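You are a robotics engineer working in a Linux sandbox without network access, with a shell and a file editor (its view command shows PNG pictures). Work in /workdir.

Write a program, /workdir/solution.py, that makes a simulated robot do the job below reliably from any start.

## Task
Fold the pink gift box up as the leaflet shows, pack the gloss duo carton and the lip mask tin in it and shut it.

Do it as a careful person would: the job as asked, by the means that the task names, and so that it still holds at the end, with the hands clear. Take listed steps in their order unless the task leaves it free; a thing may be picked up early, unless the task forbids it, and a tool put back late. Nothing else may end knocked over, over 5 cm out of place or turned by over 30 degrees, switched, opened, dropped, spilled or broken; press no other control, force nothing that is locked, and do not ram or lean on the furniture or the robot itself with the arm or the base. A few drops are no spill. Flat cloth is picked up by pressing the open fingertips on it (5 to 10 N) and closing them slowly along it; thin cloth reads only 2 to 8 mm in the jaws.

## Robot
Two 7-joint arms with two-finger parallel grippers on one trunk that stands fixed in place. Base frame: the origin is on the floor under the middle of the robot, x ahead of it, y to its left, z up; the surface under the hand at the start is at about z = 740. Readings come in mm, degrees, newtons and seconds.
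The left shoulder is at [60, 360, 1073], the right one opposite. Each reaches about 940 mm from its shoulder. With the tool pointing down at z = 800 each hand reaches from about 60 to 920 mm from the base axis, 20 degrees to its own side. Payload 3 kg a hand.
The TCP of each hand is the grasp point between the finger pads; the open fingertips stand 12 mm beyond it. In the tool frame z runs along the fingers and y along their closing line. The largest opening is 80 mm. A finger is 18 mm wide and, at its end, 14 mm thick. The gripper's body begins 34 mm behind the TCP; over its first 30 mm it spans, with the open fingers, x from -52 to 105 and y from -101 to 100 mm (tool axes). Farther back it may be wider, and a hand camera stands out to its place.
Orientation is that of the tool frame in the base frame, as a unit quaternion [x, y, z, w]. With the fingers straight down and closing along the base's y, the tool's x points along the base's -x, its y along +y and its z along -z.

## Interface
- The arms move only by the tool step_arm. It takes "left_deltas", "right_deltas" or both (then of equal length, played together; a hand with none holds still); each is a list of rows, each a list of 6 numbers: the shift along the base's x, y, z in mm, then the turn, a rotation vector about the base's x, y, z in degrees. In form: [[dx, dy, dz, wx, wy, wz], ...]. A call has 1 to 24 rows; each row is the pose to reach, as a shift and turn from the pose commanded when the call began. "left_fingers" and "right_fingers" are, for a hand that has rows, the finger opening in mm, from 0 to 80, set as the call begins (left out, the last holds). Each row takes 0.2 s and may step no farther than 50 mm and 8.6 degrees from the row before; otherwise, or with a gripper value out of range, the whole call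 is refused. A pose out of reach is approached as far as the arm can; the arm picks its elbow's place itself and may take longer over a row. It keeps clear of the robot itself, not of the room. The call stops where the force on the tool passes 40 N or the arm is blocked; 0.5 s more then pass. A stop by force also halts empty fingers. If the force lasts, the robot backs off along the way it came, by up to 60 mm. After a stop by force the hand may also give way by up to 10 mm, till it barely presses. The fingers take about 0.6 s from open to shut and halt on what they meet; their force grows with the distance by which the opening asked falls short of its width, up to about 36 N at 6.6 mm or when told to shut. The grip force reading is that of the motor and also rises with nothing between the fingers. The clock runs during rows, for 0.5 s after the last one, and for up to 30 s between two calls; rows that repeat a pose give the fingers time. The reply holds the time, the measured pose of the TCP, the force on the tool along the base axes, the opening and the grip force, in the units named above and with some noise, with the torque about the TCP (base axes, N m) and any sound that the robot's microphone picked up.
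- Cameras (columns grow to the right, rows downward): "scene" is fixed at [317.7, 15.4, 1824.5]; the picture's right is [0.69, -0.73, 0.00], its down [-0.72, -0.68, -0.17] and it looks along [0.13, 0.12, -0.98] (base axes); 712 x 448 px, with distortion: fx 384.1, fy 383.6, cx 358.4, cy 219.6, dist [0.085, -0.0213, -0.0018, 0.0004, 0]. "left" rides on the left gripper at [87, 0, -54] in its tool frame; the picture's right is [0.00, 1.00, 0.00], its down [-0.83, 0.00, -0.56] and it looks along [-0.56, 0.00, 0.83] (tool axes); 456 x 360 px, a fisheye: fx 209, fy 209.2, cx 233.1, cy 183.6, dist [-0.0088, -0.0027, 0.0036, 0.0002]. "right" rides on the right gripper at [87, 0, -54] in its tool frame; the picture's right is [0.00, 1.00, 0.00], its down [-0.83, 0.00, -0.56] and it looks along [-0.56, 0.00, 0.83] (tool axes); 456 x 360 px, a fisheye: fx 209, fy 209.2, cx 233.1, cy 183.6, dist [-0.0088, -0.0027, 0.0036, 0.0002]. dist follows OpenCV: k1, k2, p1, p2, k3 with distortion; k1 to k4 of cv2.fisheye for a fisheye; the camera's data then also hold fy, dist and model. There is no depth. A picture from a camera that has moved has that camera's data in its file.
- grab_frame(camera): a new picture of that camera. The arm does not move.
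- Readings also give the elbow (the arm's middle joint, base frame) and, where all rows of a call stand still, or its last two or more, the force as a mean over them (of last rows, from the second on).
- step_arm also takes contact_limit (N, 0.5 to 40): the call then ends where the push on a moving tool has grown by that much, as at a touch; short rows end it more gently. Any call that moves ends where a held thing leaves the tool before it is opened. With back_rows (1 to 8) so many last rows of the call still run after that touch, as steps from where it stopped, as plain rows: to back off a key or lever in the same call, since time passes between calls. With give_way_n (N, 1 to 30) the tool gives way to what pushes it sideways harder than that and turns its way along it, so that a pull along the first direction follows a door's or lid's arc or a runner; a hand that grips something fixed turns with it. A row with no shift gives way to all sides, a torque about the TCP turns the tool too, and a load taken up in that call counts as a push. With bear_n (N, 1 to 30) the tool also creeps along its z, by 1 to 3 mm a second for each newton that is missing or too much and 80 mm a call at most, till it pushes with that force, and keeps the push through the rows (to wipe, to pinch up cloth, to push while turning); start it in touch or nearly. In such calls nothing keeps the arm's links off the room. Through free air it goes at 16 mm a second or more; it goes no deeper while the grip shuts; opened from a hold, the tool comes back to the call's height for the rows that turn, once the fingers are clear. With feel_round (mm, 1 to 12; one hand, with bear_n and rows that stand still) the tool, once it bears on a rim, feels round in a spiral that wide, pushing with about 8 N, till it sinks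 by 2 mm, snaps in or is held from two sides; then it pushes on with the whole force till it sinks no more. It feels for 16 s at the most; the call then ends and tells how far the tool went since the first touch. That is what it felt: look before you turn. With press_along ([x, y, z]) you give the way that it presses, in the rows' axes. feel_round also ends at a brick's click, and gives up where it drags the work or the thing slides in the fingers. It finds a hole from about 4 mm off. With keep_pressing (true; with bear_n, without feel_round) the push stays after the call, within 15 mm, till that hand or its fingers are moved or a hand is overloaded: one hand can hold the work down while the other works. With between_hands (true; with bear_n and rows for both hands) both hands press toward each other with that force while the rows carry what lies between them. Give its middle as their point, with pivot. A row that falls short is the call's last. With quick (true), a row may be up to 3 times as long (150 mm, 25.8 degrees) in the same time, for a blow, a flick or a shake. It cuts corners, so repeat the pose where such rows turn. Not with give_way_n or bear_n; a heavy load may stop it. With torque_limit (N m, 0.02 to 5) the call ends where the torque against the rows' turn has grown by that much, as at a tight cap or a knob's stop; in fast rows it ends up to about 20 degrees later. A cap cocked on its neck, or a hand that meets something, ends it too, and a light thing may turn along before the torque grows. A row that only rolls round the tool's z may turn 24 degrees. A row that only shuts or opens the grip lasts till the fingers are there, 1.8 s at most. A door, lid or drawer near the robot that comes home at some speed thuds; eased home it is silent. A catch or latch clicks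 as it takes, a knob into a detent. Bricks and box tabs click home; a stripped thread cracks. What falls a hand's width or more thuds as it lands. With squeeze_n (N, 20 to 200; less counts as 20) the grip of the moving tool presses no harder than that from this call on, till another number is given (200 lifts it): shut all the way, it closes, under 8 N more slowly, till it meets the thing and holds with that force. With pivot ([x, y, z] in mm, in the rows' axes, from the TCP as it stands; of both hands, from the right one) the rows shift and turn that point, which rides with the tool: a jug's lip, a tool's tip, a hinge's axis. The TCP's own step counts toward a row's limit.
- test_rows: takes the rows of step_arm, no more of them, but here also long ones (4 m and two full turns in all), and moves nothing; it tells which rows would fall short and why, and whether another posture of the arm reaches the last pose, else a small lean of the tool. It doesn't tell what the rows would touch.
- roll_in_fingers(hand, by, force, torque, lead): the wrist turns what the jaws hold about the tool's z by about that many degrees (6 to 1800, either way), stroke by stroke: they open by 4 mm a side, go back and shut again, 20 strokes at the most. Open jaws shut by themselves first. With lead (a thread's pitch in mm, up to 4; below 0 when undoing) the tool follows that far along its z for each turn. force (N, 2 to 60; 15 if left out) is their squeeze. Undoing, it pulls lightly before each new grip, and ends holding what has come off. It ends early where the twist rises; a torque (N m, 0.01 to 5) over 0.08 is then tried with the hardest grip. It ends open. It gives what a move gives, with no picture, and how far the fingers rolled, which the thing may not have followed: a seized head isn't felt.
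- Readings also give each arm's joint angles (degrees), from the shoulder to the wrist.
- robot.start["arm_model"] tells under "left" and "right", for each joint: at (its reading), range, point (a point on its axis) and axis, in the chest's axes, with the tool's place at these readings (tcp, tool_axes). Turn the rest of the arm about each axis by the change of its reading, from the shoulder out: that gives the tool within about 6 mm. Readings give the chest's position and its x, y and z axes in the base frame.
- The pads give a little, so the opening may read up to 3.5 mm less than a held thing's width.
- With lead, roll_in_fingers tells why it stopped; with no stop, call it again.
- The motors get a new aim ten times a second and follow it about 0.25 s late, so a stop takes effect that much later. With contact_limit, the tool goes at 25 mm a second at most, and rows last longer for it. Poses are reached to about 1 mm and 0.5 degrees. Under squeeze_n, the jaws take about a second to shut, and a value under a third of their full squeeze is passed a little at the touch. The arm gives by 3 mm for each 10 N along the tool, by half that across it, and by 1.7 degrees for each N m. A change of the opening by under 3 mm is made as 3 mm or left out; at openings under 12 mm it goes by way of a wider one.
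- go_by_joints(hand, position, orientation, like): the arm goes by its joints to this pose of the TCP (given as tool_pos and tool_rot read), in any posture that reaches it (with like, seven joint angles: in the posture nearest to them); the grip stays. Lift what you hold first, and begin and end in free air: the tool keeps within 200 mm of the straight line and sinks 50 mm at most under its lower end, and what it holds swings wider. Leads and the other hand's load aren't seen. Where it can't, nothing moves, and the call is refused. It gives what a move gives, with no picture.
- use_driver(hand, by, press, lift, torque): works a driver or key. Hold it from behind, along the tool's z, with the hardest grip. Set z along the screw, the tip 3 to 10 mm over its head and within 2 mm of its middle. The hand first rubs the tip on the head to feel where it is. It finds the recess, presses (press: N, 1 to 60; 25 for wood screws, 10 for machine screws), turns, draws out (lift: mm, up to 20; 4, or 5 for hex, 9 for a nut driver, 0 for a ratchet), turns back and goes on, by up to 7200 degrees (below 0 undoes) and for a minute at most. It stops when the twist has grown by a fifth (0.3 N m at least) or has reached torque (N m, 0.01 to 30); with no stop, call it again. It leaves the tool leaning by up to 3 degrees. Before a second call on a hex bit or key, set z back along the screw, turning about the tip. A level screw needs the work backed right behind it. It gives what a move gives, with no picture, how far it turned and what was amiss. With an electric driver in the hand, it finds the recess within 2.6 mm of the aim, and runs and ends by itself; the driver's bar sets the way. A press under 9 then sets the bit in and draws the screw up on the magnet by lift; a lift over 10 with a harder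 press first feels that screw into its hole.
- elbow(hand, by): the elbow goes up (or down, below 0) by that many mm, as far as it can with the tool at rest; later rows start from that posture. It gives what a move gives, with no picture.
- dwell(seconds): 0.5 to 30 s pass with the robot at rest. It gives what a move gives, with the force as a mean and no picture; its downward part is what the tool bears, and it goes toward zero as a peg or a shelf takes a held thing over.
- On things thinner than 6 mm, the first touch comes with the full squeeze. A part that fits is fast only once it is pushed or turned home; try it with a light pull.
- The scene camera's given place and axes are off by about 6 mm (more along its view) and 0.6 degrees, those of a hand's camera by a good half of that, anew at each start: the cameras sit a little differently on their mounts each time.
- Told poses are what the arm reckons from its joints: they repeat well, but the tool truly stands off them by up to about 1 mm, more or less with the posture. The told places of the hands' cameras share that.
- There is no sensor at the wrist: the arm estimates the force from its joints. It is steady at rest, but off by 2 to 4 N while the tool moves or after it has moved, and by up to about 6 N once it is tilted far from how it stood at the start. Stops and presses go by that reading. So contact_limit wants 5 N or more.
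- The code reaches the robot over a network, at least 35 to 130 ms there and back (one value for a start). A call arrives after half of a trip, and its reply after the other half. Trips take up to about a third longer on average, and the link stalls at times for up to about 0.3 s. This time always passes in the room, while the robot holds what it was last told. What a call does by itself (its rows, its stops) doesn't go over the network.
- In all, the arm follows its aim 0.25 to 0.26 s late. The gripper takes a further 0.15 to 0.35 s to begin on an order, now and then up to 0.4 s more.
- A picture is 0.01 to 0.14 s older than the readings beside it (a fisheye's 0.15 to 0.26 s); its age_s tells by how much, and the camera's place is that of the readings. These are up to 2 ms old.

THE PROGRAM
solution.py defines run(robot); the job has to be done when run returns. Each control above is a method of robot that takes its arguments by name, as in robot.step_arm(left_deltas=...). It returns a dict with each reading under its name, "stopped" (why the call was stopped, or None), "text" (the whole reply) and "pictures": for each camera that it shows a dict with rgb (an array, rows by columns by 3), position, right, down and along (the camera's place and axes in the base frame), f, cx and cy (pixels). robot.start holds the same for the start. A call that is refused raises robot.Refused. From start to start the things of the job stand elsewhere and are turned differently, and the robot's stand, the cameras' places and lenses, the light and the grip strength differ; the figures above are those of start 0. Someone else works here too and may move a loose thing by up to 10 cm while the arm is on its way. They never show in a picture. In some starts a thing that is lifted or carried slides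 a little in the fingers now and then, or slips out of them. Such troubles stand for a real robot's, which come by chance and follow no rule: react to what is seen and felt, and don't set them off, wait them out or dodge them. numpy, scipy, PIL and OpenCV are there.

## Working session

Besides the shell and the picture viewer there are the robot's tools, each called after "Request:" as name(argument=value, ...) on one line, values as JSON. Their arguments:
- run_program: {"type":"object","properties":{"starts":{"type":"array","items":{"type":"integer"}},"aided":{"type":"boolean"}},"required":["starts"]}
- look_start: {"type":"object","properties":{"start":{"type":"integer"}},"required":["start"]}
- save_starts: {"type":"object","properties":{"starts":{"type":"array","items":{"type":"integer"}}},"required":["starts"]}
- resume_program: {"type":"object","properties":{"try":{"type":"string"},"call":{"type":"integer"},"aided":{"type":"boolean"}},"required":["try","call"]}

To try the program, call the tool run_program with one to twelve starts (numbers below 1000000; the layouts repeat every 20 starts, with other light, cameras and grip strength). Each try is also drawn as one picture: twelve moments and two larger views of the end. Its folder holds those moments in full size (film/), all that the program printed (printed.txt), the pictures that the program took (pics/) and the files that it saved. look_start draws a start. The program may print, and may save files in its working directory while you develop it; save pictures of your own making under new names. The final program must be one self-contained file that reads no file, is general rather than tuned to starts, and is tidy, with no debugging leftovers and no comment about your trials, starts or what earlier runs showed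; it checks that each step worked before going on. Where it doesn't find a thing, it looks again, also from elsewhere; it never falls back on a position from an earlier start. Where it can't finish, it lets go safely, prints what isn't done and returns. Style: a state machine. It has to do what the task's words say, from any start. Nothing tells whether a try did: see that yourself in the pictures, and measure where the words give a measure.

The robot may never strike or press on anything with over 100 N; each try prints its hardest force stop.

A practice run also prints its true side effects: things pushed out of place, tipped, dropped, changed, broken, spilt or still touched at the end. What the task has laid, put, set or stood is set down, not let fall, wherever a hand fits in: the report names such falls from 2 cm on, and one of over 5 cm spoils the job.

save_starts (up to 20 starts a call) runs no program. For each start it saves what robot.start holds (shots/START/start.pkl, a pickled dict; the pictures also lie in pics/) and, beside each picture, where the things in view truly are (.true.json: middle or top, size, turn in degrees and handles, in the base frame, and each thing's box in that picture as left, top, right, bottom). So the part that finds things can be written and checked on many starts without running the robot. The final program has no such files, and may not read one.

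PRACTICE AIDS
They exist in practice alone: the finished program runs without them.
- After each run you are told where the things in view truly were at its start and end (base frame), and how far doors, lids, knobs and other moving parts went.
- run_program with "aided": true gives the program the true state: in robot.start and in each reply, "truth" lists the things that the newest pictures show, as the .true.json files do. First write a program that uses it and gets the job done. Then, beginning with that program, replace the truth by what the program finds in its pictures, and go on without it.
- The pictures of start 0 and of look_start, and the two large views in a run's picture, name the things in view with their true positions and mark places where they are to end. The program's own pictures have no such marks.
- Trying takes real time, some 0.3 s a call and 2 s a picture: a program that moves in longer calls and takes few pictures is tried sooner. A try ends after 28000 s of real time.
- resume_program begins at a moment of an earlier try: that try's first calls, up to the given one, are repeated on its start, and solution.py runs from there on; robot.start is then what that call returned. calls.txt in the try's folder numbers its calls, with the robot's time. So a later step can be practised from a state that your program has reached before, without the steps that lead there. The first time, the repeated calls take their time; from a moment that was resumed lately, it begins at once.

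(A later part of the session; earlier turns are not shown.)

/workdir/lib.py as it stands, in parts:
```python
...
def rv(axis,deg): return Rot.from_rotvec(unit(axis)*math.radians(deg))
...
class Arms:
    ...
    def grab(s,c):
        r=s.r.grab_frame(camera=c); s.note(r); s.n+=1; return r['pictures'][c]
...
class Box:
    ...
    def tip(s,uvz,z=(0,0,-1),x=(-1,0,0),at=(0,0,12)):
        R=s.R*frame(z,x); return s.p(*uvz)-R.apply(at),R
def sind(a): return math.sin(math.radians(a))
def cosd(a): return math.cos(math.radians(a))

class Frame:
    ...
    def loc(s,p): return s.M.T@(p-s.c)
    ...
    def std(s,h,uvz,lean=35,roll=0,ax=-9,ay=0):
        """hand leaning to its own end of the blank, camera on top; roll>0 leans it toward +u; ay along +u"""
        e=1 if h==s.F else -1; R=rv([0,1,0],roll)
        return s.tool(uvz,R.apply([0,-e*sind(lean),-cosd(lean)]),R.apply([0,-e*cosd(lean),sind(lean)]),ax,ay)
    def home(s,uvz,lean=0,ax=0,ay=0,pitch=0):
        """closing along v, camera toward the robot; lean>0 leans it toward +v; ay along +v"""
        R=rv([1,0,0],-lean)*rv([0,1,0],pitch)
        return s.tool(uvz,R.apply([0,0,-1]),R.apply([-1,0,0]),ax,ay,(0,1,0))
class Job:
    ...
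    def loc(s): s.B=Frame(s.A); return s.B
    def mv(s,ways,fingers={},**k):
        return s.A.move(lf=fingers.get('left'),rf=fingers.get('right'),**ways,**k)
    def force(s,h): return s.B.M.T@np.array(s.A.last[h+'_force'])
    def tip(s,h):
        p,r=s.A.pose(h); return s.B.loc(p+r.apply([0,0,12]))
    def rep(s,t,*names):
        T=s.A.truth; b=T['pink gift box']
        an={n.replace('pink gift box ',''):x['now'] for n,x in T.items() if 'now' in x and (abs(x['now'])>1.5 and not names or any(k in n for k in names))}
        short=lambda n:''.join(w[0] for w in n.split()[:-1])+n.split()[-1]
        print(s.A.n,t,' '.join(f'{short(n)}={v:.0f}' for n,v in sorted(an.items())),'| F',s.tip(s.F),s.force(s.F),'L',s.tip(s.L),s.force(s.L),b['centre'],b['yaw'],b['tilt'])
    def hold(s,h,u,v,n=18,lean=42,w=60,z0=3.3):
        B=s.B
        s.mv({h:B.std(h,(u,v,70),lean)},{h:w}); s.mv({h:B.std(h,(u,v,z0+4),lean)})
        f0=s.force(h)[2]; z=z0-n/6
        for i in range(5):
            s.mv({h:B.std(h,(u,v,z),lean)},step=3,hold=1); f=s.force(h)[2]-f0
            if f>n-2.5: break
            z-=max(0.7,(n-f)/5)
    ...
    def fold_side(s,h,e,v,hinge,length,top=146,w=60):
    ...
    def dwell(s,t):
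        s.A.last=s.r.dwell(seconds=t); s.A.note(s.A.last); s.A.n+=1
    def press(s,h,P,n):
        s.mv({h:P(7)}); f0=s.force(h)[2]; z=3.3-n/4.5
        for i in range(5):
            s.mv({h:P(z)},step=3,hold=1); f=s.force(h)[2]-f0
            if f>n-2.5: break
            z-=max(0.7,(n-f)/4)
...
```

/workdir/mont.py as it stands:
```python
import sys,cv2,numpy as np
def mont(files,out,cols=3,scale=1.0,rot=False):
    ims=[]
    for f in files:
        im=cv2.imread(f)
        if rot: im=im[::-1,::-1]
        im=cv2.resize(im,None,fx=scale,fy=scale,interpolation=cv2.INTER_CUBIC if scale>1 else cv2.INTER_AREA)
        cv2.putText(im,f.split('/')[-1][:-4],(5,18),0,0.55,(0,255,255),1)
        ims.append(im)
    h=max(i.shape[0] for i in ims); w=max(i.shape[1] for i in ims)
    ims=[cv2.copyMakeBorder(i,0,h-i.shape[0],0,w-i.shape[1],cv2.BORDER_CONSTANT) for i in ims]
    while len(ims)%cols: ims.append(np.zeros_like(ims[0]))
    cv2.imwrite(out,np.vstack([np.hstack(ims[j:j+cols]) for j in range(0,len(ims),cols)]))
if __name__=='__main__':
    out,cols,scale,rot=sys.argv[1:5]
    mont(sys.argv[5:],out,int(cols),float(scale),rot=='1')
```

Request:
resume_program(try="032_start0", call=169, aided=true)

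```text
start 0: the program ran to its end; ended at 356 s after 36 calls; force stops 0; side effects: none; picture: runs/040_start0/film.png
truly, at the start (base frame, mm): pink gift box middle [541.0, 72.0, 741.0], turned 180.0 degrees; gloss duo carton middle [520.0, 392.0, 749.0], turned 59.0 degrees; pink gift box inside top [541.0, 70.0, 743.0], turned 180.0 degrees; lip mask tin middle [532.0, -317.0, 749.0], turned -88.0 degrees; pink gift box left lid wing middle [645.0, -135.0, 741.0], turned to 0.0 degrees (shut 90.0, open 0.0); pink gift box lid flap middle [541.0, -226.0, 741.0], turned to 0.0 degrees (shut 90.0, open 0.0); pink gift box lid middle [541.0, -132.0, 741.0], turned to 0.0 degrees (shut 90.0, open 0.0); pink gift box left back ear middle [655.0, -32.0, 741.0], turned to 0.0 degrees (shut 90.0, open 0.0); pink gift box back wall middle [541.0, -33.0, 741.0], turned to -0.0 degrees (shut 90.0, open 0.0); pink gift box inner wall middle [541.0, 227.0, 741.0], turned to 0.0 degrees (shut 90.0, open 0.0); pink gift box wall top middle [541.0, 202.0, 741.0], turned to -0.0 degrees (shut 90.0, open 0.0); pink gift box right lid wing middle [437.0, -134.0, 741.0], turned to 0.0 degrees (shut 90.0, open 0.0); pink gift box front wall middle [541.0, 176.0, 741.0], turned to -0.0 degrees (shut 90.0, open 0.0); pink gift box left front ear middle [655.0, 178.0, 741.0], turned to -0.0 degrees (shut 90.0, open 0.0); pink gift box left side middle [655.0, 72.0, 741.0], turned to 0.0 degrees (shut 90.0, open 0.0); pink gift box right back ear middle [427.0, -32.0, 741.0], turned to 0.0 degrees (shut 90.0, open 0.0)
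truly, at the end (base frame, mm): pink gift box middle [557.0, 144.0, 742.0], turned -176.0 degrees; gloss duo carton middle [520.0, 392.0, 749.0], turned 59.0 degrees; pink gift box inside top [557.0, 142.0, 743.0], turned -176.0 degrees; lip mask tin middle [532.0, -317.0, 749.0], turned -88.0 degrees; pink gift box left lid wing middle [663.0, -56.0, 758.0], turned to 70.0 degrees (shut 90.0, open 0.0); pink gift box lid flap middle [575.0, -133.0, 760.0], turned to 95.2 degrees (shut 90.0, open 0.0); pink gift box lid middle [570.0, -59.0, 741.0], turned to 0.1 degrees (shut 90.0, open 0.0); pink gift box back wall middle [564.0, 40.0, 742.0], turned to -0.1 degrees (shut 90.0, open 0.0); pink gift box left back ear middle [629.0, 68.0, 765.0], turned to 84.6 degrees (shut 90.0, open 0.0); pink gift box right lid wing middle [476.0, -68.0, 757.0], turned to 64.9 degrees (shut 90.0, open 0.0); pink gift box right back ear middle [496.0, 61.0, 765.0], turned to 89.1 degrees (shut 90.0, open 0.0); pink gift box left side middle [649.0, 150.0, 764.0], turned to 88.7 degrees (shut 90.0, open 0.0); pink gift box right side middle [465.0, 138.0, 764.0], turned to 88.7 degrees (shut 90.0, open 0.0); pink gift box wall top middle [552.0, 222.0, 787.0], turned to 81.7 degrees (shut 90.0, open 0.0); pink gift box inner wall middle [552.0, 219.0, 765.0], turned to 97.3 degrees (shut 90.0, open 0.0); pink gift box front wall middle [552.0, 226.0, 764.0], turned to 89.4 degrees (shut 90.0, open 0.0)
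truly, parts that move: pink gift box left lid wing turns from 90 (shut) to 0 (open) degrees: 0 at the start, 0 to 70.1 on the way, 70 at the end; pink gift box lid flap turns from 90 (shut) to 0 (open) degrees: 0 at the start, 0 to 161.5 on the way, 95.2 at the end; pink gift box lid turns from 90 (shut) to 0 (open) degrees: 0 at the start, -0.5 to 4.3 on the way, 0.1 at the end; pink gift box left back ear turns from 90 (shut) to 0 (open) degrees: 0 at the start, 0 to 84.6 on the way, 84.6 at the end; pink gift box back wall turns from 90 (shut) to 0 (open) degrees: -0 at the start, -1.4 to 3.5 on the way, -0.1 at the end; pink gift box inner wall turns from 90 (shut) to 0 (open) degrees: 0 at the start, 0 to 99.2 on the way, 97.3 at the end; pink gift box wall top turns from 90 (shut) to 0 (open) degrees: -0 at the start, -0 to 81.7 on the way, 81.7 at the end; pink gift box right lid wing turns from 90 (shut) to 0 (open) degrees: 0 at the start, 0 to 65 on the way, 64.9 at the end
3 tilt [-1.4, -0.5, 0.3] 6 [575.0, -158.0, 778.0] [0.1 0.3 0.3] [   0.6 -329.8  100.6] [-0.9 -2.5  1. ]
6 nose [-1.4, -0.5, 0.3] 6 [575.0, -158.0, 777.0] [1.  0.6 0.6] [ -29.9 -310.5    7.4] [ 0.4 -0.3  0.8]
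10 down [3.3, 3.0, 0.3] 0 [577.0, -157.0, 764.0] [-0.2  0.9  0.9] [ -30.2 -310.6    7.5] [1.3 0.9 0. ]
19 hold [-0.1, 0.1, 25.1] 0 [576.0, -152.0, 749.0] [-4.3  2.8 23.9] [ -30.1 -310.9    7.3] [ 4.  -2.3 -3. ]
20 v-298 [-0.1, 0.1, 34.3] 0 [576.0, -150.0, 752.0] [-4.1  3.  23.8] [ -29.6 -306.5   10.9] [-0.2 -4.  -2. ]
21 v-292 [-0.1, 0.1, 44.9] 0 [576.0, -148.0, 754.0] [-4.1  3.1 24.1] [ -30.  -300.3   13.9] [ 0.3 -4.5 -2.1]
22 v-286 [-0.1, 0.1, 57.1] 0 [576.0, -145.0, 757.0] [-3.9  3.  23.7] [ -30.  -294.3   16.5] [ 0.4 -3.3 -2.9]
23 v-280 [-0.1, 0.1, 73.1] 0 [576.0, -140.0, 759.0] [-3.9  3.  23.8] [ -30.2 -288.2   19.8] [ 1.3 -5.3 -1.7]
25 a100 [-0.1, 0.1, 81.1] 0 [575.0, -138.0, 759.0] [-2.8  3.6 23.4] [ -30.4 -286.3   24.7] [ 0.9 -3.3 -1.3]
26 a110 [-0.1, 0.1, 90.4] 0 [575.0, -135.0, 760.0] [-2.8  4.  23.7] [ -30.3 -281.7   24.1] [ 1.2 -5.7  0.5]
27 a130 [-0.1, 0.1, 129.7] 0 [574.0, -124.0, 755.0] [-2.8  3.6 23.5] [ -29.7 -256.1   28.4] [ 1.5 -4.7  0.9]
28 a150 [-0.1, 0.1, 144.2] 0 [574.0, -120.0, 752.0] [-2.9  3.5 24. ] [ -29.8 -249.2   22. ] [ 1.5 -1.6  3.1]
29 a160 [-0.1, 0.1, 151.2] 0 [574.0, -119.0, 750.0] [-2.5  3.7 23.6] [ -30.4 -247.4   17.7] [ 1.2 -0.5  2.3]
30 a170 [-0.1, 0.1, 160.9] 0 [574.0, -118.0, 747.0] [-2.4  3.8 23.3] [ -30.2 -245.3   13.5] [ 1.7 -1.1  5.1]
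32 top [-0.1, 0.1, 161.5] 0 [574.0, -118.0, 747.0] [-2.2  3.6 23.3] [ -30.2 -245.2   13.3] [ 2.  -1.   4.7]
34 off [-0.1, 0.1, 95.2] 0 [575.0, -134.0, 760.0] [-1.5  2.6 22.6] [ -30.1 -317.5   75.8] [ 1.3  0.2 -0.7]
36 end [-0.1, 0.1, 95.2] 0 [575.0, -133.0, 760.0] [ 0.8 -1.2  0.9] [ -29.6 -317.4   75.3] [ 1.  -1.6  0.2]
```

```bash
cd /workdir; tail -2 runs/040_start0/calls.txt | cut -c1-200; cat > solution.py <<'EOF'
import sys, os
sys.path.insert(0,'/workdir')
from lib import *
def run(robot):
    J=Job(robot); F,L=J.F,J.L
    J.A.grab('scene'); B=J.loc()
    T=J.A.truth
    J.rep=lambda t,*n:print(J.A.n,t,[T['pink gift box '+k]['now'] for k in ('back wall','lid','lid flap','left lid wing','right lid wing','front wall')],T['pink gift box']['tilt'],T['pink gift box']['centre'],J.force(F),J.tip(L),J.force(L))
    J.mv({F:[B.std(F,(0,-100,130),20),B.home((0,78,110))]},{F:40})
    J.mv({F:B.home((0,78,28))},step=15); J.mv({},{F:0},hold=5); J.rep('pinch')
    p,r=J.A.cmd[F]; v=B.M[:,1]; u=B.M[:,0]
    piv=B.p(0,81.5,0); R=rv(np.cross([0,0,1],v),7)
    up=(piv+R.apply(p-piv)+[0,0,1],R*r)
    J.mv({F:up},step=10,turn=2); J.A.grab('scene'); J.rep('tilt')
    N=lambda vv,z,lean:B.std(L,(0,vv,z),lean,ax=9)
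    J.mv({L:[N(-300,80,42),N(-300,15,42)]},{L:40},step=25); J.mv({L:N(-268,14,42)},step=8); J.A.grab(L); J.rep('nose')
    J.mv({F:(p-[0,0,1],r)},step=10,turn=2); J.A.grab(L); J.rep('down')
    def W(a):
        rr=185; return N(-81.5-rr*cosd(a)-1.3*sind(a),rr*sind(a)-max(0,14-a/3),min(60,42+a/2))
    for k in (20,40,60,80,92):
        J.mv({L:[W(a) for a in np.linspace(k-12,k,3)]},step=12,hold=1); J.rep(f'a{k}')
    J.dwell(5); J.A.grab(L); J.A.grab('scene'); J.rep('top')
    J.mv({L:[W(a) for a in (80,70,60,50,40,30)]+[N(-290,80,50)]},step=20); J.A.grab(L); J.rep('off')
    J.mv({},{F:40},hold=4); J.up(F); J.dwell(3); J.A.grab('scene'); J.A.grab(F); J.rep('end')
EOF
```

```text
204 355.9 s step_arm
205 355.9 s grab_frame
```

Request:
resume_program(try="040_start0", call=205, aided=true)

```text
start 0: the program ran to its end; ended at 398 s after 26 calls; force stops 0; side effects: none; picture: runs/041_start0/film.png
truly, at the start (base frame, mm): pink gift box middle [541.0, 72.0, 741.0], turned 180.0 degrees; gloss duo carton middle [520.0, 392.0, 749.0], turned 59.0 degrees; pink gift box inside top [541.0, 70.0, 743.0], turned 180.0 degrees; lip mask tin middle [532.0, -317.0, 749.0], turned -88.0 degrees; pink gift box left lid wing middle [645.0, -135.0, 741.0], turned to 0.0 degrees (shut 90.0, open 0.0); pink gift box lid flap middle [541.0, -226.0, 741.0], turned to 0.0 degrees (shut 90.0, open 0.0); pink gift box lid middle [541.0, -132.0, 741.0], turned to 0.0 degrees (shut 90.0, open 0.0); pink gift box left back ear middle [655.0, -32.0, 741.0], turned to 0.0 degrees (shut 90.0, open 0.0); pink gift box back wall middle [541.0, -33.0, 741.0], turned to -0.0 degrees (shut 90.0, open 0.0); pink gift box inner wall middle [541.0, 227.0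, 741.0], turned to 0.0 degrees (shut 90.0, open 0.0); pink gift box wall top middle [541.0, 202.0, 741.0], turned to -0.0 degrees (shut 90.0, open 0.0); pink gift box right lid wing middle [437.0, -134.0, 741.0], turned to 0.0 degrees (shut 90.0, open 0.0); pink gift box front wall middle [541.0, 176.0, 741.0], turned to -0.0 degrees (shut 90.0, open 0.0); pink gift box left front ear middle [655.0, 178.0, 741.0], turned to -0.0 degrees (shut 90.0, open 0.0); pink gift box left side middle [655.0, 72.0, 741.0], turned to 0.0 degrees (shut 90.0, open 0.0); pink gift box right back ear middle [427.0, -32.0, 741.0], turned to 0.0 degrees (shut 90.0, open 0.0)
truly, at the end (base frame, mm): pink gift box middle [557.0, 145.0, 741.0], turned -176.0 degrees; gloss duo carton middle [520.0, 392.0, 749.0], turned 59.0 degrees; pink gift box inside top [557.0, 144.0, 743.0], turned -176.0 degrees; lip mask tin middle [532.0, -317.0, 749.0], turned -88.0 degrees; pink gift box wall top middle [552.0, 224.0, 787.0], turned to 82.5 degrees (shut 90.0, open 0.0); pink gift box inner wall middle [552.0, 220.0, 765.0], turned to 96.5 degrees (shut 90.0, open 0.0); pink gift box front wall middle [552.0, 227.0, 764.0], turned to 89.4 degrees (shut 90.0, open 0.0); pink gift box lid flap middle [573.0, -82.0, 874.0], turned to 95.1 degrees (shut 90.0, open 0.0); pink gift box lid middle [569.0, -33.0, 814.0], turned to -0.4 degrees (shut 90.0, open 0.0); pink gift box right side middle [466.0, 139.0, 764.0], turned to 88.9 degrees (shut 90.0, open 0.0); pink gift box left side middle [649.0, 152.0, 764.0], turned to 88.9 degrees (shut 90.0, open 0.0); pink gift box left lid wing middle [662.0, -20.0, 829.0], turned to 70.0 degrees (shut 90.0, open 0.0); pink gift box right lid wing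 middle [475.0, -32.0, 829.0], turned to 64.9 degrees (shut 90.0, open 0.0); pink gift box right back ear middle [496.0, 63.0, 764.0], turned to 89.0 degrees (shut 90.0, open 0.0); pink gift box left back ear middle [629.0, 70.0, 764.0], turned to 84.9 degrees (shut 90.0, open 0.0); pink gift box back wall middle [564.0, 46.0, 755.0], turned to 37.1 degrees (shut 90.0, open 0.0)
truly, parts that move: pink gift box left lid wing turns from 90 (shut) to 0 (open) degrees: 0 at the start, 0 to 70.1 on the way, 70 at the end; pink gift box lid flap turns from 90 (shut) to 0 (open) degrees: 0 at the start, 0 to 161.5 on the way, 95.1 at the end; pink gift box lid turns from 90 (shut) to 0 (open) degrees: 0 at the start, -0.5 to 13.2 on the way, -0.4 at the end; pink gift box left back ear turns from 90 (shut) to 0 (open) degrees: 0 at the start, 0 to 89.1 on the way, 84.9 at the end; pink gift box back wall turns from 90 (shut) to 0 (open) degrees: -0 at the start, -1.4 to 84.2 on the way, 37.1 at the end; pink gift box inner wall turns from 90 (shut) to 0 (open) degrees: 0 at the start, 0 to 99.2 on the way, 96.5 at the end; pink gift box wall top turns from 90 (shut) to 0 (open) degrees: -0 at the start, -0 to 82.5 on the way, 82.5 at the end; pink gift box right lid wing turns from 90 (shut) to 0 (open) degrees: 0 at the start, 0 to 65 on the way, 64.9 at the end
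4 pinch [-0.1, -0.2, 95.2, 70.0, 64.9, 89.5] 0 [557.0, 143.0, 742.0] [-0.3  0.5  1. ] [ -33.5 -324.7   75.5] [ 1.6 -0.1  0.5]
6 tilt [-0.1, -0.4, 95.2, 70.0, 64.9, 89.5] 7 [558.0, 144.0, 752.0] [ 0.6 -0.5  1.1] [ -33.5 -324.7   75.5] [ 0.1  0.6 -0.4]
9 nose [-1.3, -0.4, 95.2, 70.0, 64.9, 89.5] 7 [558.0, 144.0, 752.0] [0.2 0.5 1.8] [   0.1 -274.4    8.5] [ 2.9 -0.7 -0.2]
11 down [4.0, 3.5, 95.2, 70.0, 64.9, 89.6] 0 [558.0, 143.0, 742.0] [1.5 1.7 3.6] [   0.1 -275.4    8.1] [ 3.1 -1.7 -0.4]
12 a20 [4.0, 9.3, 95.2, 70.0, 64.9, 90.0] 1 [558.0, 143.0, 743.0] [1.  1.7 4. ] [   0.4 -261.8   48.8] [ 1.8  2.5 -2.4]
13 a40 [26.2, 13.2, 95.2, 70.0, 64.9, 90.5] 2 [558.0, 143.0, 745.0] [1.2 2.1 4.3] [  -0.3 -229.   110.1] [-0.3 -0.4  0.1]
14 a60 [47.2, 12.8, 95.2, 70.0, 64.9, 90.5] 2 [558.0, 143.0, 745.0] [1.6 1.6 3.9] [   0.4 -180.6  152. ] [ 1.9  0.7 -2.2]
15 a80 [69.0, 11.8, 95.2, 70.0, 64.9, 90.5] 2 [558.0, 143.0, 744.0] [1.9 1.2 3.9] [   0.5 -120.3  174.8] [ 0.3 -2.8  0.8]
16 a92 [82.3, 11.1, 95.2, 70.0, 64.9, 90.3] 2 [558.0, 143.0, 744.0] [1.5 1.4 3.8] [  0.1 -81.6 177.3] [ 4.5 -3.   0.1]
19 top [84.2, 9.7, 95.2, 70.0, 64.9, 89.5] 1 [558.0, 143.0, 743.0] [1.5 1.2 4. ] [  0.1 -81.7 177.3] [ 4.6 -2.8  0.1]
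21 off [84.2, 0.2, 95.2, 70.0, 64.9, 89.5] 1 [558.0, 143.0, 742.0] [1.4 0.1 3.4] [   0.1 -295.9   73.2] [-0.5  0.2  1.7]
26 end [37.1, -0.4, 95.1, 70.0, 64.9, 89.4] 0 [557.0, 145.0, 741.0] [-0.5  0.8  0.1] [   0.3 -296.3   73. ] [ 1.5 -0.5 -0.2]
```

```bash
cd /workdir; cat > solution.py <<'EOF'
import sys, os
sys.path.insert(0,'/workdir')
from lib import *
def run(robot):
    J=Job(robot); F,L=J.F,J.L
    J.A.grab('scene'); B=J.loc()
    T=J.A.truth
    def rep(t):
        J.A.grab(F); print(J.A.n,t,[T['pink gift box '+k]['now'] for k in ('back wall','lid','lid flap','left lid wing','right lid wing','front wall','left side','right side')],T['pink gift box']['tilt'],T['pink gift box']['centre'],J.force(F),J.force(L))
    H=lambda z:B.std(F,(0,79,46+z-2.6),50,ax=-9)
    J.mv({F:[B.std(F,(0,110,130),30),H(40)]},{F:60}); J.press(F,H,14); rep('hold')
    N=lambda vv,z,lean:B.std(L,(0,vv,z),lean,ax=9)
    def W(a):
        rr=185; return N(-81.5-rr*cosd(a)-1.3*sind(a),rr*sind(a)-max(0,14-a/3),min(60,42+a/2))
    J.mv({L:[W(a) for a in range(22,96,8)]},step=15,hold=1); rep('up')
    def C(b,d=130):
        lean=62-b/3; o=1.3+9*abs(sind(lean-90+b))
        return B.std(L,(0,-81.5+d*sind(b)-o*cosd(b),45.5+d*cosd(b)+o*sind(b)),lean,ax=0)
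    for b in (20,35,50):
        J.mv({L:[C(x) for x in (b-8,b)]},step=10,hold=1); rep(f'b{b}')
    p,r=J.A.cmd[F]
    J.mv({F:[(p+[0,0,10],r),B.std(F,(0,150,70),50)]}); rep('Foff')
    for b in (60,68,74,78,82,86,90):
        J.mv({L:C(b)},step=5,hold=1); rep(f'b{b}')
    J.A.grab('scene'); J.dwell(5); rep('held')
    J.up(L,100,-100); rep('off'); J.dwell(10); rep('later'); J.A.grab('scene'); J.A.grab(L)
EOF
```

```text
(no output)
```

Request:
resume_program(try="041_start0", call=231, aided=true)

```text
start 0: the program ran to its end; ended at 450 s after 38 calls; force stops 5, the hardest at 48 N; side effects: none; picture: runs/042_start0/film.png
truly, at the start (base frame, mm): pink gift box middle [541.0, 72.0, 741.0], turned 180.0 degrees; gloss duo carton middle [520.0, 392.0, 749.0], turned 59.0 degrees; pink gift box inside top [541.0, 70.0, 743.0], turned 180.0 degrees; lip mask tin middle [532.0, -317.0, 749.0], turned -88.0 degrees; pink gift box left lid wing middle [645.0, -135.0, 741.0], turned to 0.0 degrees (shut 90.0, open 0.0); pink gift box lid flap middle [541.0, -226.0, 741.0], turned to 0.0 degrees (shut 90.0, open 0.0); pink gift box lid middle [541.0, -132.0, 741.0], turned to 0.0 degrees (shut 90.0, open 0.0); pink gift box left back ear middle [655.0, -32.0, 741.0], turned to 0.0 degrees (shut 90.0, open 0.0); pink gift box back wall middle [541.0, -33.0, 741.0], turned to -0.0 degrees (shut 90.0, open 0.0); pink gift box inner wall middle [541.0, 227.0, 741.0], turned to 0.0 degrees (shut 90.0, open 0.0); pink gift box wall top middle [541.0, 202.0, 741.0], turned to -0.0 degrees (shut 90.0, open 0.0); pink gift box right lid wing middle [437.0, -134.0, 741.0], turned to 0.0 degrees (shut 90.0, open 0.0); pink gift box front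 wall middle [541.0, 176.0, 741.0], turned to -0.0 degrees (shut 90.0, open 0.0); pink gift box left front ear middle [655.0, 178.0, 741.0], turned to -0.0 degrees (shut 90.0, open 0.0); pink gift box left side middle [655.0, 72.0, 741.0], turned to 0.0 degrees (shut 90.0, open 0.0); pink gift box right back ear middle [427.0, -32.0, 741.0], turned to 0.0 degrees (shut 90.0, open 0.0)
truly, at the end (base frame, mm): pink gift box middle [557.0, 256.0, 741.0], turned -176.0 degrees; gloss duo carton middle [519.0, 398.0, 749.0], turned 57.0 degrees; pink gift box inside top [557.0, 255.0, 743.0], turned -176.0 degrees; lip mask tin middle [532.0, -317.0, 749.0], turned -88.0 degrees; pink gift box lid flap middle [566.0, 132.0, 928.0], turned to 92.0 degrees (shut 90.0, open 0.0); pink gift box wall top middle [551.0, 335.0, 787.0], turned to 85.9 degrees (shut 90.0, open 0.0); pink gift box lid middle [566.0, 130.0, 850.0], turned to 30.1 degrees (shut 90.0, open 0.0); pink gift box inner wall middle [552.0, 331.0, 765.0], turned to 93.2 degrees (shut 90.0, open 0.0); pink gift box front wall middle [551.0, 338.0, 764.0], turned to 89.4 degrees (shut 90.0, open 0.0); pink gift box right front ear middle [488.0, 330.0, 765.0], turned to 89.6 degrees (shut 90.0, open 0.0); pink gift box right side middle [465.0, 250.0, 764.0], turned to 88.9 degrees (shut 90.0, open 0.0); pink gift box right lid wing middle [467.0, 135.0, 856.0], turned to 51.8 degrees (shut 90.0, open 0.0); pink gift box left side middle [649.0, 263.0, 764.0], turned to 88.9 degrees (shut 90.0, open 0.0); pink gift box left lid wing middle [662.0, 149.0, 856.0], turned to 53.3 degrees (shut 90.0, open 0.0); pink gift box right back ear middle [496.0, 173.0, 764.0], turned to 89.3 degrees (shut 90.0, open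 0.0); pink gift box back wall middle [564.0, 160.0, 758.0], turned to 48.2 degrees (shut 90.0, open 0.0)
truly, parts that move: pink gift box left lid wing turns from 90 (shut) to 0 (open) degrees: 0 at the start, 0 to 70 on the way, 53.3 at the end; pink gift box lid flap turns from 90 (shut) to 0 (open) degrees: 0 at the start, 0 to 95.2 on the way, 92 at the end; pink gift box lid turns from 90 (shut) to 0 (open) degrees: 0 at the start, -0.4 to 56.4 on the way, 30.1 at the end; pink gift box left back ear turns from 90 (shut) to 0 (open) degrees: 0 at the start, 0 to 92.5 on the way, 85.7 at the end; pink gift box back wall turns from 90 (shut) to 0 (open) degrees: -0 at the start, -1.3 to 90.7 on the way, 48.2 at the end; pink gift box inner wall turns from 90 (shut) to 0 (open) degrees: 0 at the start, 0 to 98.9 on the way, 93.2 at the end; pink gift box wall top turns from 90 (shut) to 0 (open) degrees: -0 at the start, -0 to 85.9 on the way, 85.9 at the end; pink gift box right lid wing turns from 90 (shut) to 0 (open) degrees: 0 at the start, 0 to 64.9 on the way, 51.8 at the end
 the force on the tool passed its limit at 42 N (the readings are from after the stop); the commanded pose is now the measured one
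19 b68 [90.5, 42.8, 95.0, 68.6, 62.5, 89.3, 88.8, 88.9] 0 [558.0, 196.0, 741.0] [ 0.5 -0.9  2.6] [2.7 0.4 4.1]
  # 20 ['stopped in row 7 (right hand): the force on the tool passed its limit at 46 N (the readings are from after the stop); the commanded pose is now the measured one']
STOP stopped in row 7 (right hand): the force on the tool passed its limit at 46 N (the readings are from after the stop); the commanded pose is now the measured one
21 b74 [90.5, 42.2, 95.0, 68.7, 62.4, 89.3, 88.8, 88.9] 0 [558.0, 205.0, 741.0] [ 1.2 -1.3  2.4] [ 2.2 -1.   3.2]
  # 22 ['stopped in row 7 (right hand): the force on the tool passed its limit at 48 N (the readings are from after the stop); the commanded pose is now the measured one']
STOP stopped in row 7 (right hand): the force on the tool passed its limit at 48 N (the readings are from after the stop); the commanded pose is now the measured one
23 b78 [90.5, 42.3, 95.0, 64.9, 61.7, 89.3, 88.8, 88.9] 0 [559.0, 211.0, 741.0] [ 1.1 -1.1  1.6] [ 2.6 -0.9  0.4]
  # 24 ['stopped in row 8 (right hand): the force on the tool passed its limit at 44 N (the readings are from after the stop); the commanded pose is now the measured one']
STOP stopped in row 8 (right hand): the force on the tool passed its limit at 44 N (the readings are from after the stop); the commanded pose is now the measured one
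25 b82 [90.6, 43.7, 95.0, 60.3, 59.0, 89.3, 88.8, 88.8] 0 [559.0, 218.0, 741.0] [ 0.7 -0.3  1.2] [ 2.4 -1.1 -0.3]
  # 26 ['stopped in row 8 (right hand): the force on the tool passed its limit at 43 N (the readings are from after the stop); the commanded pose is now the measured one']
STOP stopped in row 8 (right hand): the force on the tool passed its limit at 43 N (the readings are from after the stop); the commanded pose is now the measured one
27 b86 [88.0, 41.9, 95.0, 56.0, 51.9, 89.4, 88.8, 88.9] 0 [560.0, 236.0, 741.0] [1.5 0.5 1.6] [ 1.8 -0.2 -0.5]
29 b90 [90.6, 56.2, 93.0, 34.8, 34.8, 89.4, 88.8, 88.8] 0 [561.0, 236.0, 741.0] [ 1.7  3.9 -3.6] [ 3.1 -2.7 35.6]
32 held [90.5, 56.4, 92.6, 34.5, 34.5, 89.4, 88.8, 88.9] 0 [560.0, 236.0, 741.0] [ 1.8  4.  -3.9] [ 2.3 -3.4 35.7]
34 off [48.2, 30.1, 92.0, 53.3, 51.8, 89.4, 88.9, 88.9] 0 [557.0, 256.0, 741.0] [1.  0.1 1.9] [ 1.3 -1.5 -0.4]
36 later [48.2, 30.1, 92.0, 53.3, 51.8, 89.4, 88.9, 88.9] 0 [557.0, 256.0, 741.0] [1.  0.2 1.8] [ 1.  -2.4 -0.9]
```

```bash
cd /workdir; head -20 runs/042_start0/printed.txt | cut -c1-170; ls runs/042_start0/pics | head -40
```

```text
5 hold [37.1, -0.4, 95.1, 70.0, 64.9, 89.4, 88.9, 88.9] 0 [558.0, 145.0, 741.0] [-1.2 -0.4 13.6] [2.8 0.7 0.7]
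7 up [88.2, 7.0, 95.1, 70.0, 64.9, 89.4, 88.9, 88.9] 0 [558.0, 145.0, 742.0] [-0.9  0.8 14.8] [0.8 0.6 1. ]
9 b20 [90.6, 17.8, 95.1, 70.0, 64.9, 89.4, 88.9, 88.9] 2 [558.0, 145.0, 744.0] [ 0.7  1.5 14.4] [1.9 0.6 2. ]
11 b35 [90.6, 33.4, 95.1, 70.0, 64.9, 89.5, 88.9, 88.9] 2 [558.0, 145.0, 744.0] [ 0.4  1.7 14.4] [ 2.7 -1.5  0.7]
13 b50 [90.7, 43.3, 95.1, 69.6, 64.0, 90.0, 88.8, 89.0] 2 [558.0, 146.0, 745.0] [ 1.9  3.4 12.4] [ -3.4 -14.2  19.6]
15 Foff [90.6, 42.7, 95.1, 69.1, 63.7, 89.4, 88.8, 89.0] 0 [557.0, 165.0, 741.0] [ 0.8 -0.9  2. ] [ 2.4 -1.6  4. ]
17 b60 [90.7, 43.4, 95.1, 68.4, 63.2, 89.3, 88.6, 89.0] 0 [558.0, 181.0, 741.0] [ 0.7 -0.6  1.8] [-2.6 -9.7 23.1]
  # 18 ['stopped in row 5 (right hand): the force on the tool passed its limit at 42 N (the readings are from after the stop); the commanded pose is now the measured one'
STOP stopped in row 5 (right hand): the force on the tool passed its limit at 42 N (the readings are from after the stop); the commanded pose is now the measured one
19 b68 [90.5, 42.8, 95.0, 68.6, 62.5, 89.3, 88.8, 88.9] 0 [558.0, 196.0, 741.0] [ 0.5 -0.9  2.6] [2.7 0.4 4.1]
  # 20 ['stopped in row 7 (right hand): the force on the tool passed its limit at 46 N (the readings are from after the stop); the commanded pose is now the measured one'
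STOP stopped in row 7 (right hand): the force on the tool passed its limit at 46 N (the readings are from after the stop); the commanded pose is now the measured one
21 b74 [90.5, 42.2, 95.0, 68.7, 62.4, 89.3, 88.8, 88.9] 0 [558.0, 205.0, 741.0] [ 1.2 -1.3  2.4] [ 2.2 -1.   3.2]
  # 22 ['stopped in row 7 (right hand): the force on the tool passed its limit at 48 N (the readings are from after the stop); the commanded pose is now the measured one'
STOP stopped in row 7 (right hand): the force on the tool passed its limit at 48 N (the readings are from after the stop); the commanded pose is now the measured one
23 b78 [90.5, 42.3, 95.0, 64.9, 61.7, 89.3, 88.8, 88.9] 0 [559.0, 211.0, 741.0] [ 1.1 -1.1  1.6] [ 2.6 -0.9  0.4]
  # 24 ['stopped in row 8 (right hand): the force on the tool passed its limit at 44 N (the readings are from after the stop); the commanded pose is now the measured one'
STOP stopped in row 8 (right hand): the force on the tool passed its limit at 44 N (the readings are from after the stop); the commanded pose is now the measured one
25 b82 [90.6, 43.7, 95.0, 60.3, 59.0, 89.3, 88.8, 88.8] 0 [559.0, 218.0, 741.0] [ 0.7 -0.3  1.2] [ 2.4 -1.1 -0.3]
  # 26 ['stopped in row 8 (right hand): the force on the tool passed its limit at 43 N (the readings are from after the stop); the commanded pose is now the measured one'
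279_left.json
279_left.png
280_scene.json
280_scene.png
284_left.json
284_left.png
286_left.json
286_left.png
288_left.json
288_left.png
290_left.json
290_left.png
292_left.json
292_left.png
294_left.json
294_left.png
296_left.json
296_left.png
299_left.json
299_left.png
301_left.json
301_left.png
303_left.json
303_left.png
305_left.json
305_left.png
307_left.json
307_left.png
309_left.json
309_left.png
310_scene.json
310_scene.png
312_left.json
312_left.png
314_left.json
314_left.png
316_left.json
316_left.png
317_scene.json
317_scene.png
```

```bash
cd /workdir; p=runs/042_start0/pics; python mont.py tmp/m.png 3 1.2 1 $p/284_left.png $p/288_left.png $p/290_left.png $p/294_left.png $p/296_left.png $p/316_left.png
```

```text
(no output)
```

View /workdir/tmp/m.png

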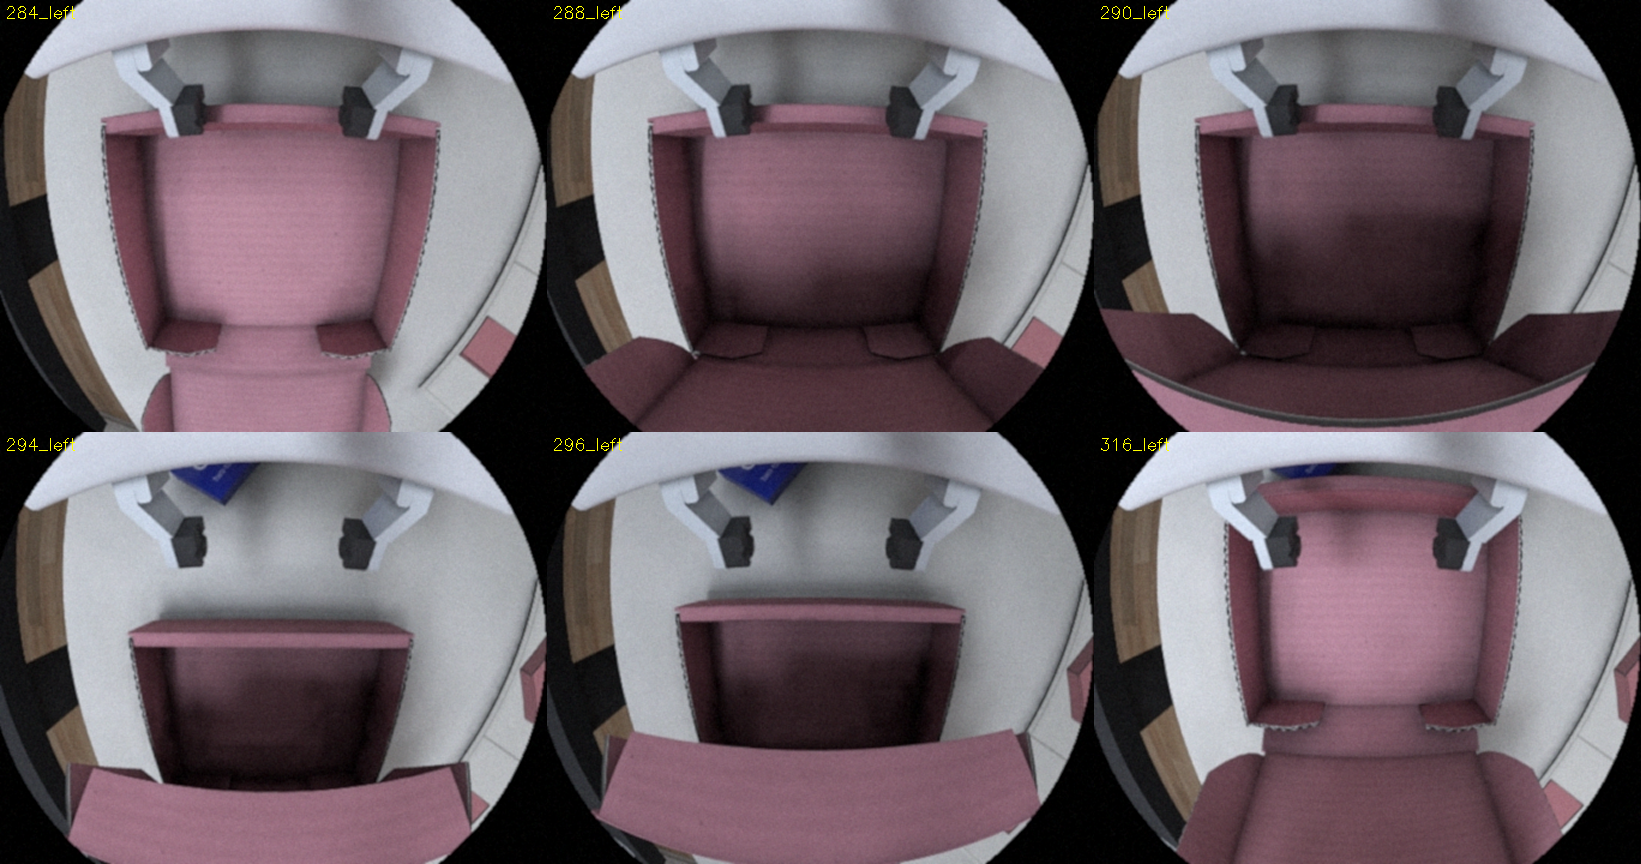

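```bash
cd /workdir; cat >> lib.py <<'EOF'
    def ang(s,*ks): return [s.A.truth['pink gift box '+k]['now'] for k in ks]
    def tilt(s,dv=0):
        B=s.B; F=s.F
        s.mv({F:[B.std(F,(0,-100,130),20),B.home((0,78,110))]},{F:40})
        s.mv({F:B.home((0,78,28))},step=15); s.mv({},{F:0},hold=5)
        p,r=s.A.cmd[F]; v=B.M[:,1]
        piv=B.p(0,81.5,0); R=rv(np.cross([0,0,1],v),7)
        s.mv({F:(piv+R.apply(p-piv)+v*dv+[0,0,1],R*r)},step=10,turn=2); B.c=B.c+v*dv
        return (p+v*dv,r)
    def flap2(s,top=170):
        B=s.B; F,L=s.F,s.L
        back=s.tilt(60)
        N=lambda vv,z,lean:B.std(L,(-30,vv,z),lean,ax=9)
        s.mv({L:[N(-330,80,42),N(-330,15,42)]},{L:0},step=25); s.mv({L:N(-304,14,42)},step=8)
        s.mv({F:back},step=10,turn=2); s.mv({},{F:40},hold=4); s.up(F)
        s.mv({F:B.std(F,(45,-100,110),30)})
        s.hold(F,45,-195,lean=30,w=0,n=18)
        T=lambda a,r=27,lean=25:B.std(L,(-30,-280-r*cosd(a)-2*sind(a),r*sind(a)+2-2*cosd(a)),lean,ax=9 if a<90+lean else -9)
        s.mv({L:[N(-280,26,42)]+[T(a) for a in (100,110,130,150,160,top)]},step=5,turn=4); s.dwell(5)
        s.mv({L:[T(150),T(130),T(110),T(100),N(-300,30,25),N(-310,80,25)]},step=8)
        s.up(F)
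    def W(s,a):
        rr=185; return s.B.std(s.L,(0,-81.5-rr*cosd(a)-1.3*sind(a),rr*sind(a)-max(0,14-a/3)),min(60,42+a/2),ax=9)
    def backwall(s):
        B=s.B; F,L=s.F,s.L
        back=s.tilt()
        N=lambda vv,z,lean:B.std(L,(0,vv,z),lean,ax=9)
        s.mv({L:[N(-300,80,42),N(-300,15,42)]},{L:40},step=25); s.mv({L:N(-268,14,42)},step=8)
        s.mv({F:back},step=10,turn=2)
        s.mv({L:[s.W(a) for a in range(10,101,10)]},step=15); s.dwell(5)
        s.mv({L:[s.W(a) for a in (80,70,60,50,40,30)]+[N(-290,80,50)]},step=20)
        s.mv({},{F:40},hold=4); s.up(F)
EOF
cat > solution.py <<'EOF'
import sys, os
sys.path.insert(0,'/workdir')
from lib import *
def run(robot):
    J=Job(robot); F,L=J.F,J.L
    J.A.grab('scene'); J.A.grab(F); B=J.loc()
    T=J.A.truth
    J.rep=lambda t,*n:print(J.A.n,t,J.ang('back wall','lid','lid flap','left lid wing','right lid wing'),T['pink gift box']['tilt'],T['pink gift box']['centre'],J.force(F),J.force(L))
    J.fold_side(L,-1,-240,87,35,top=172); J.fold_side(L,1,-240,87,35,top=172)
    J.mv({L:J.B.std(L,(0,-330,100))}); J.up(F); J.A.grab('scene'); B=J.loc(); J.rep('wings')
    J.flap2(); J.A.grab('scene'); B=J.loc(); J.rep('flap')
    J.backwall(); J.A.grab('scene'); B=J.loc(); J.rep('back')
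EOF
```

```text
(no output)
```

Request:
resume_program(try="032_start0", call=163, aided=true)

```text
start 0: the program ran to its end; ended at 411 s after 51 calls; force stops 0; side effects: none; picture: runs/043_start0/film.png
truly, at the start (base frame, mm): pink gift box middle [541.0, 72.0, 741.0], turned 180.0 degrees; gloss duo carton middle [520.0, 392.0, 749.0], turned 59.0 degrees; pink gift box inside top [541.0, 70.0, 743.0], turned 180.0 degrees; lip mask tin middle [532.0, -317.0, 749.0], turned -88.0 degrees; pink gift box left lid wing middle [645.0, -135.0, 741.0], turned to 0.0 degrees (shut 90.0, open 0.0); pink gift box lid flap middle [541.0, -226.0, 741.0], turned to 0.0 degrees (shut 90.0, open 0.0); pink gift box lid middle [541.0, -132.0, 741.0], turned to 0.0 degrees (shut 90.0, open 0.0); pink gift box left back ear middle [655.0, -32.0, 741.0], turned to 0.0 degrees (shut 90.0, open 0.0); pink gift box back wall middle [541.0, -33.0, 741.0], turned to -0.0 degrees (shut 90.0, open 0.0); pink gift box inner wall middle [541.0, 227.0, 741.0], turned to 0.0 degrees (shut 90.0, open 0.0); pink gift box wall top middle [541.0, 202.0, 741.0], turned to -0.0 degrees (shut 90.0, open 0.0); pink gift box right lid wing middle [437.0, -134.0, 741.0], turned to 0.0 degrees (shut 90.0, open 0.0); pink gift box front wall middle [541.0, 176.0, 741.0], turned to -0.0 degrees (shut 90.0, open 0.0); pink gift box left front ear middle [655.0, 178.0, 741.0], turned to -0.0 degrees (shut 90.0, open 0.0); pink gift box left side middle [655.0, 72.0, 741.0], turned to 0.0 degrees (shut 90.0, open 0.0); pink gift box right back ear middle [427.0, -32.0, 741.0], turned to 0.0 degrees (shut 90.0, open 0.0)
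truly, at the end (base frame, mm): pink gift box middle [556.0, 143.0, 741.0], turned -175.0 degrees; gloss duo carton middle [520.0, 392.0, 749.0], turned 59.0 degrees; pink gift box inside top [556.0, 141.0, 743.0], turned -175.0 degrees; lip mask tin middle [532.0, -317.0, 749.0], turned -88.0 degrees; pink gift box inner wall middle [550.0, 218.0, 765.0], turned to 95.8 degrees (shut 90.0, open 0.0); pink gift box lid flap middle [573.0, -71.0, 887.0], turned to 94.7 degrees (shut 90.0, open 0.0); pink gift box lid middle [569.0, -28.0, 823.0], turned to 0.2 degrees (shut 90.0, open 0.0); pink gift box right side middle [464.0, 136.0, 764.0], turned to 88.9 degrees (shut 90.0, open 0.0); pink gift box left side middle [648.0, 150.0, 764.0], turned to 88.9 degrees (shut 90.0, open 0.0); pink gift box right lid wing middle [483.0, -25.0, 838.0], turned to 94.8 degrees (shut 90.0, open 0.0); pink gift box left lid wing middle [654.0, -12.0, 838.0], turned to 94.3 degrees (shut 90.0, open 0.0); pink gift box right back ear middle [496.0, 60.0, 764.0], turned to 89.4 degrees (shut 90.0, open 0.0); pink gift box left back ear middle [629.0, 68.0, 764.0], turned to 84.9 degrees (shut 90.0, open 0.0); pink gift box back wall middle [564.0, 45.0, 757.0], turned to 42.1 degrees (shut 90.0, open 0.0); gift box leaflet middle [922.0, 109.0, 873.0], turned -103.0 degrees
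truly, parts that move: pink gift box left lid wing turns from 90 (shut) to 0 (open) degrees: 0 at the start, 0 to 162.5 on the way, 94.3 at the end; pink gift box lid flap turns from 90 (shut) to 0 (open) degrees: 0 at the start, 0 to 161.9 on the way, 94.7 at the end; pink gift box lid turns from 90 (shut) to 0 (open) degrees: 0 at the start, -0.5 to 11.9 on the way, 0.2 at the end; pink gift box left back ear turns from 90 (shut) to 0 (open) degrees: 0 at the start, 0 to 84.9 on the way, 84.9 at the end; pink gift box back wall turns from 90 (shut) to 0 (open) degrees: -0 at the start, -1.4 to 90.6 on the way, 42.1 at the end; pink gift box inner wall turns from 90 (shut) to 0 (open) degrees: 0 at the start, 0 to 98.8 on the way, 95.8 at the end; pink gift box wall top turns from 90 (shut) to 0 (open) degrees: -0 at the start, -0 to 83.2 on the way, 83.2 at the end; pink gift box right lid wing turns from 90 (shut) to 0 (open) degrees: 0 at the start, 0 to 163.3 on the way, 94.8 at the end
5 90 [-0.1, 0.1, 0.3, 70.1, 85.5] 0 [559.0, 77.0, 742.0] [-1.   0.3 19.1] [-1.6  0.1  2.6]
7 top [-0.1, 0.1, 0.3, 70.1, 163.3] 0 [559.0, 77.0, 742.0] [-0.5 -0.2 19.1] [ 1.3 -0.3  2.8]
8 off [-0.1, 0.1, 0.3, 70.1, 94.9] 0 [559.0, 77.0, 742.0] [ 0.1 -0.5 18.4] [ 2.4 -0.8  0.1]
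11 90 [-0.1, 0.1, 0.3, 88.0, 94.9] 0 [559.0, 77.0, 742.0] [-0.7  0.  19.2] [4.5 0.3 0. ]
13 top [-0.1, 0.1, 0.3, 162.5, 94.8] 0 [559.0, 77.0, 742.0] [-0.5 -0.3 19. ] [ 3.5 -0.7  3.9]
14 off [-0.1, 0.1, 0.3, 94.4, 94.8] 0 [559.0, 77.0, 742.0] [-0.9  0.3 19. ] [ 1.8  0.5 -0.6]
17 wings [-0.0, 0.0, 0.3, 94.4, 94.8] 0 [558.0, 77.0, 742.0] [ 0.7 -0.   1.5] [ 0.4 -1.  -2.1]
37 flap [-0.1, 0.1, 94.8, 94.4, 94.8] 0 [556.0, 143.0, 742.0] [0.1 1.3 0.7] [-0.4 -1.6  0.4]
51 back [42.1, 0.2, 94.7, 94.3, 94.8] 0 [556.0, 143.0, 741.0] [-0.2  0.3  0.3] [ 2.9 -0.3  1.8]
```

```bash
cd /workdir; cat > solution.py <<'EOF'
import sys, os
sys.path.insert(0,'/workdir')
from lib import *
def run(robot):
    J=Job(robot); F,L=J.F,J.L
    J.A.grab('scene'); B=J.loc()
    T=J.A.truth
    def rep(t):
        J.A.grab(F); print(J.A.n,t,J.ang('back wall','lid','lid flap','left lid wing','right lid wing','front wall','left side','right side'),T['pink gift box']['tilt'],T['pink gift box']['centre'],J.force(F),J.force(L))
    H=lambda z:B.std(F,(0,79,46+z-2.6),50,ax=-9)
    J.mv({F:[B.std(F,(0,110,130),30),H(40)]},{F:60}); J.press(F,H,14)
    J.mv({L:[J.W(a) for a in range(22,96,8)]},step=15,hold=1)
    def C(b,d=130):
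        lean=62-b/3; o=1.3+9*abs(sind(lean-90+b))
        return B.std(L,(0,-81.5+d*sind(b)-o*cosd(b),45.5+d*cosd(b)+o*sind(b)),lean,ax=0)
    J.mv({L:[C(x) for x in range(12,51,6)]},step=10,hold=1); rep('b50')
    p,r=J.A.cmd[F]
    J.mv({F:[(p+[0,0,10],r),B.std(F,(0,150,70),50)]}); rep('Foff')
    for b in (60,68,74,78,82,86,89,91):
        J.mv({L:C(b)},step=5,hold=1,contact_limit=20); rep(f'b{b}')
        if J.A.last['stopped']: break
    J.dwell(5); rep('held')
    J.up(L,100,-100); rep('off'); J.dwell(10); rep('later'); J.A.grab('scene'); J.A.grab(L)
EOF
```

```text
(no output)
```

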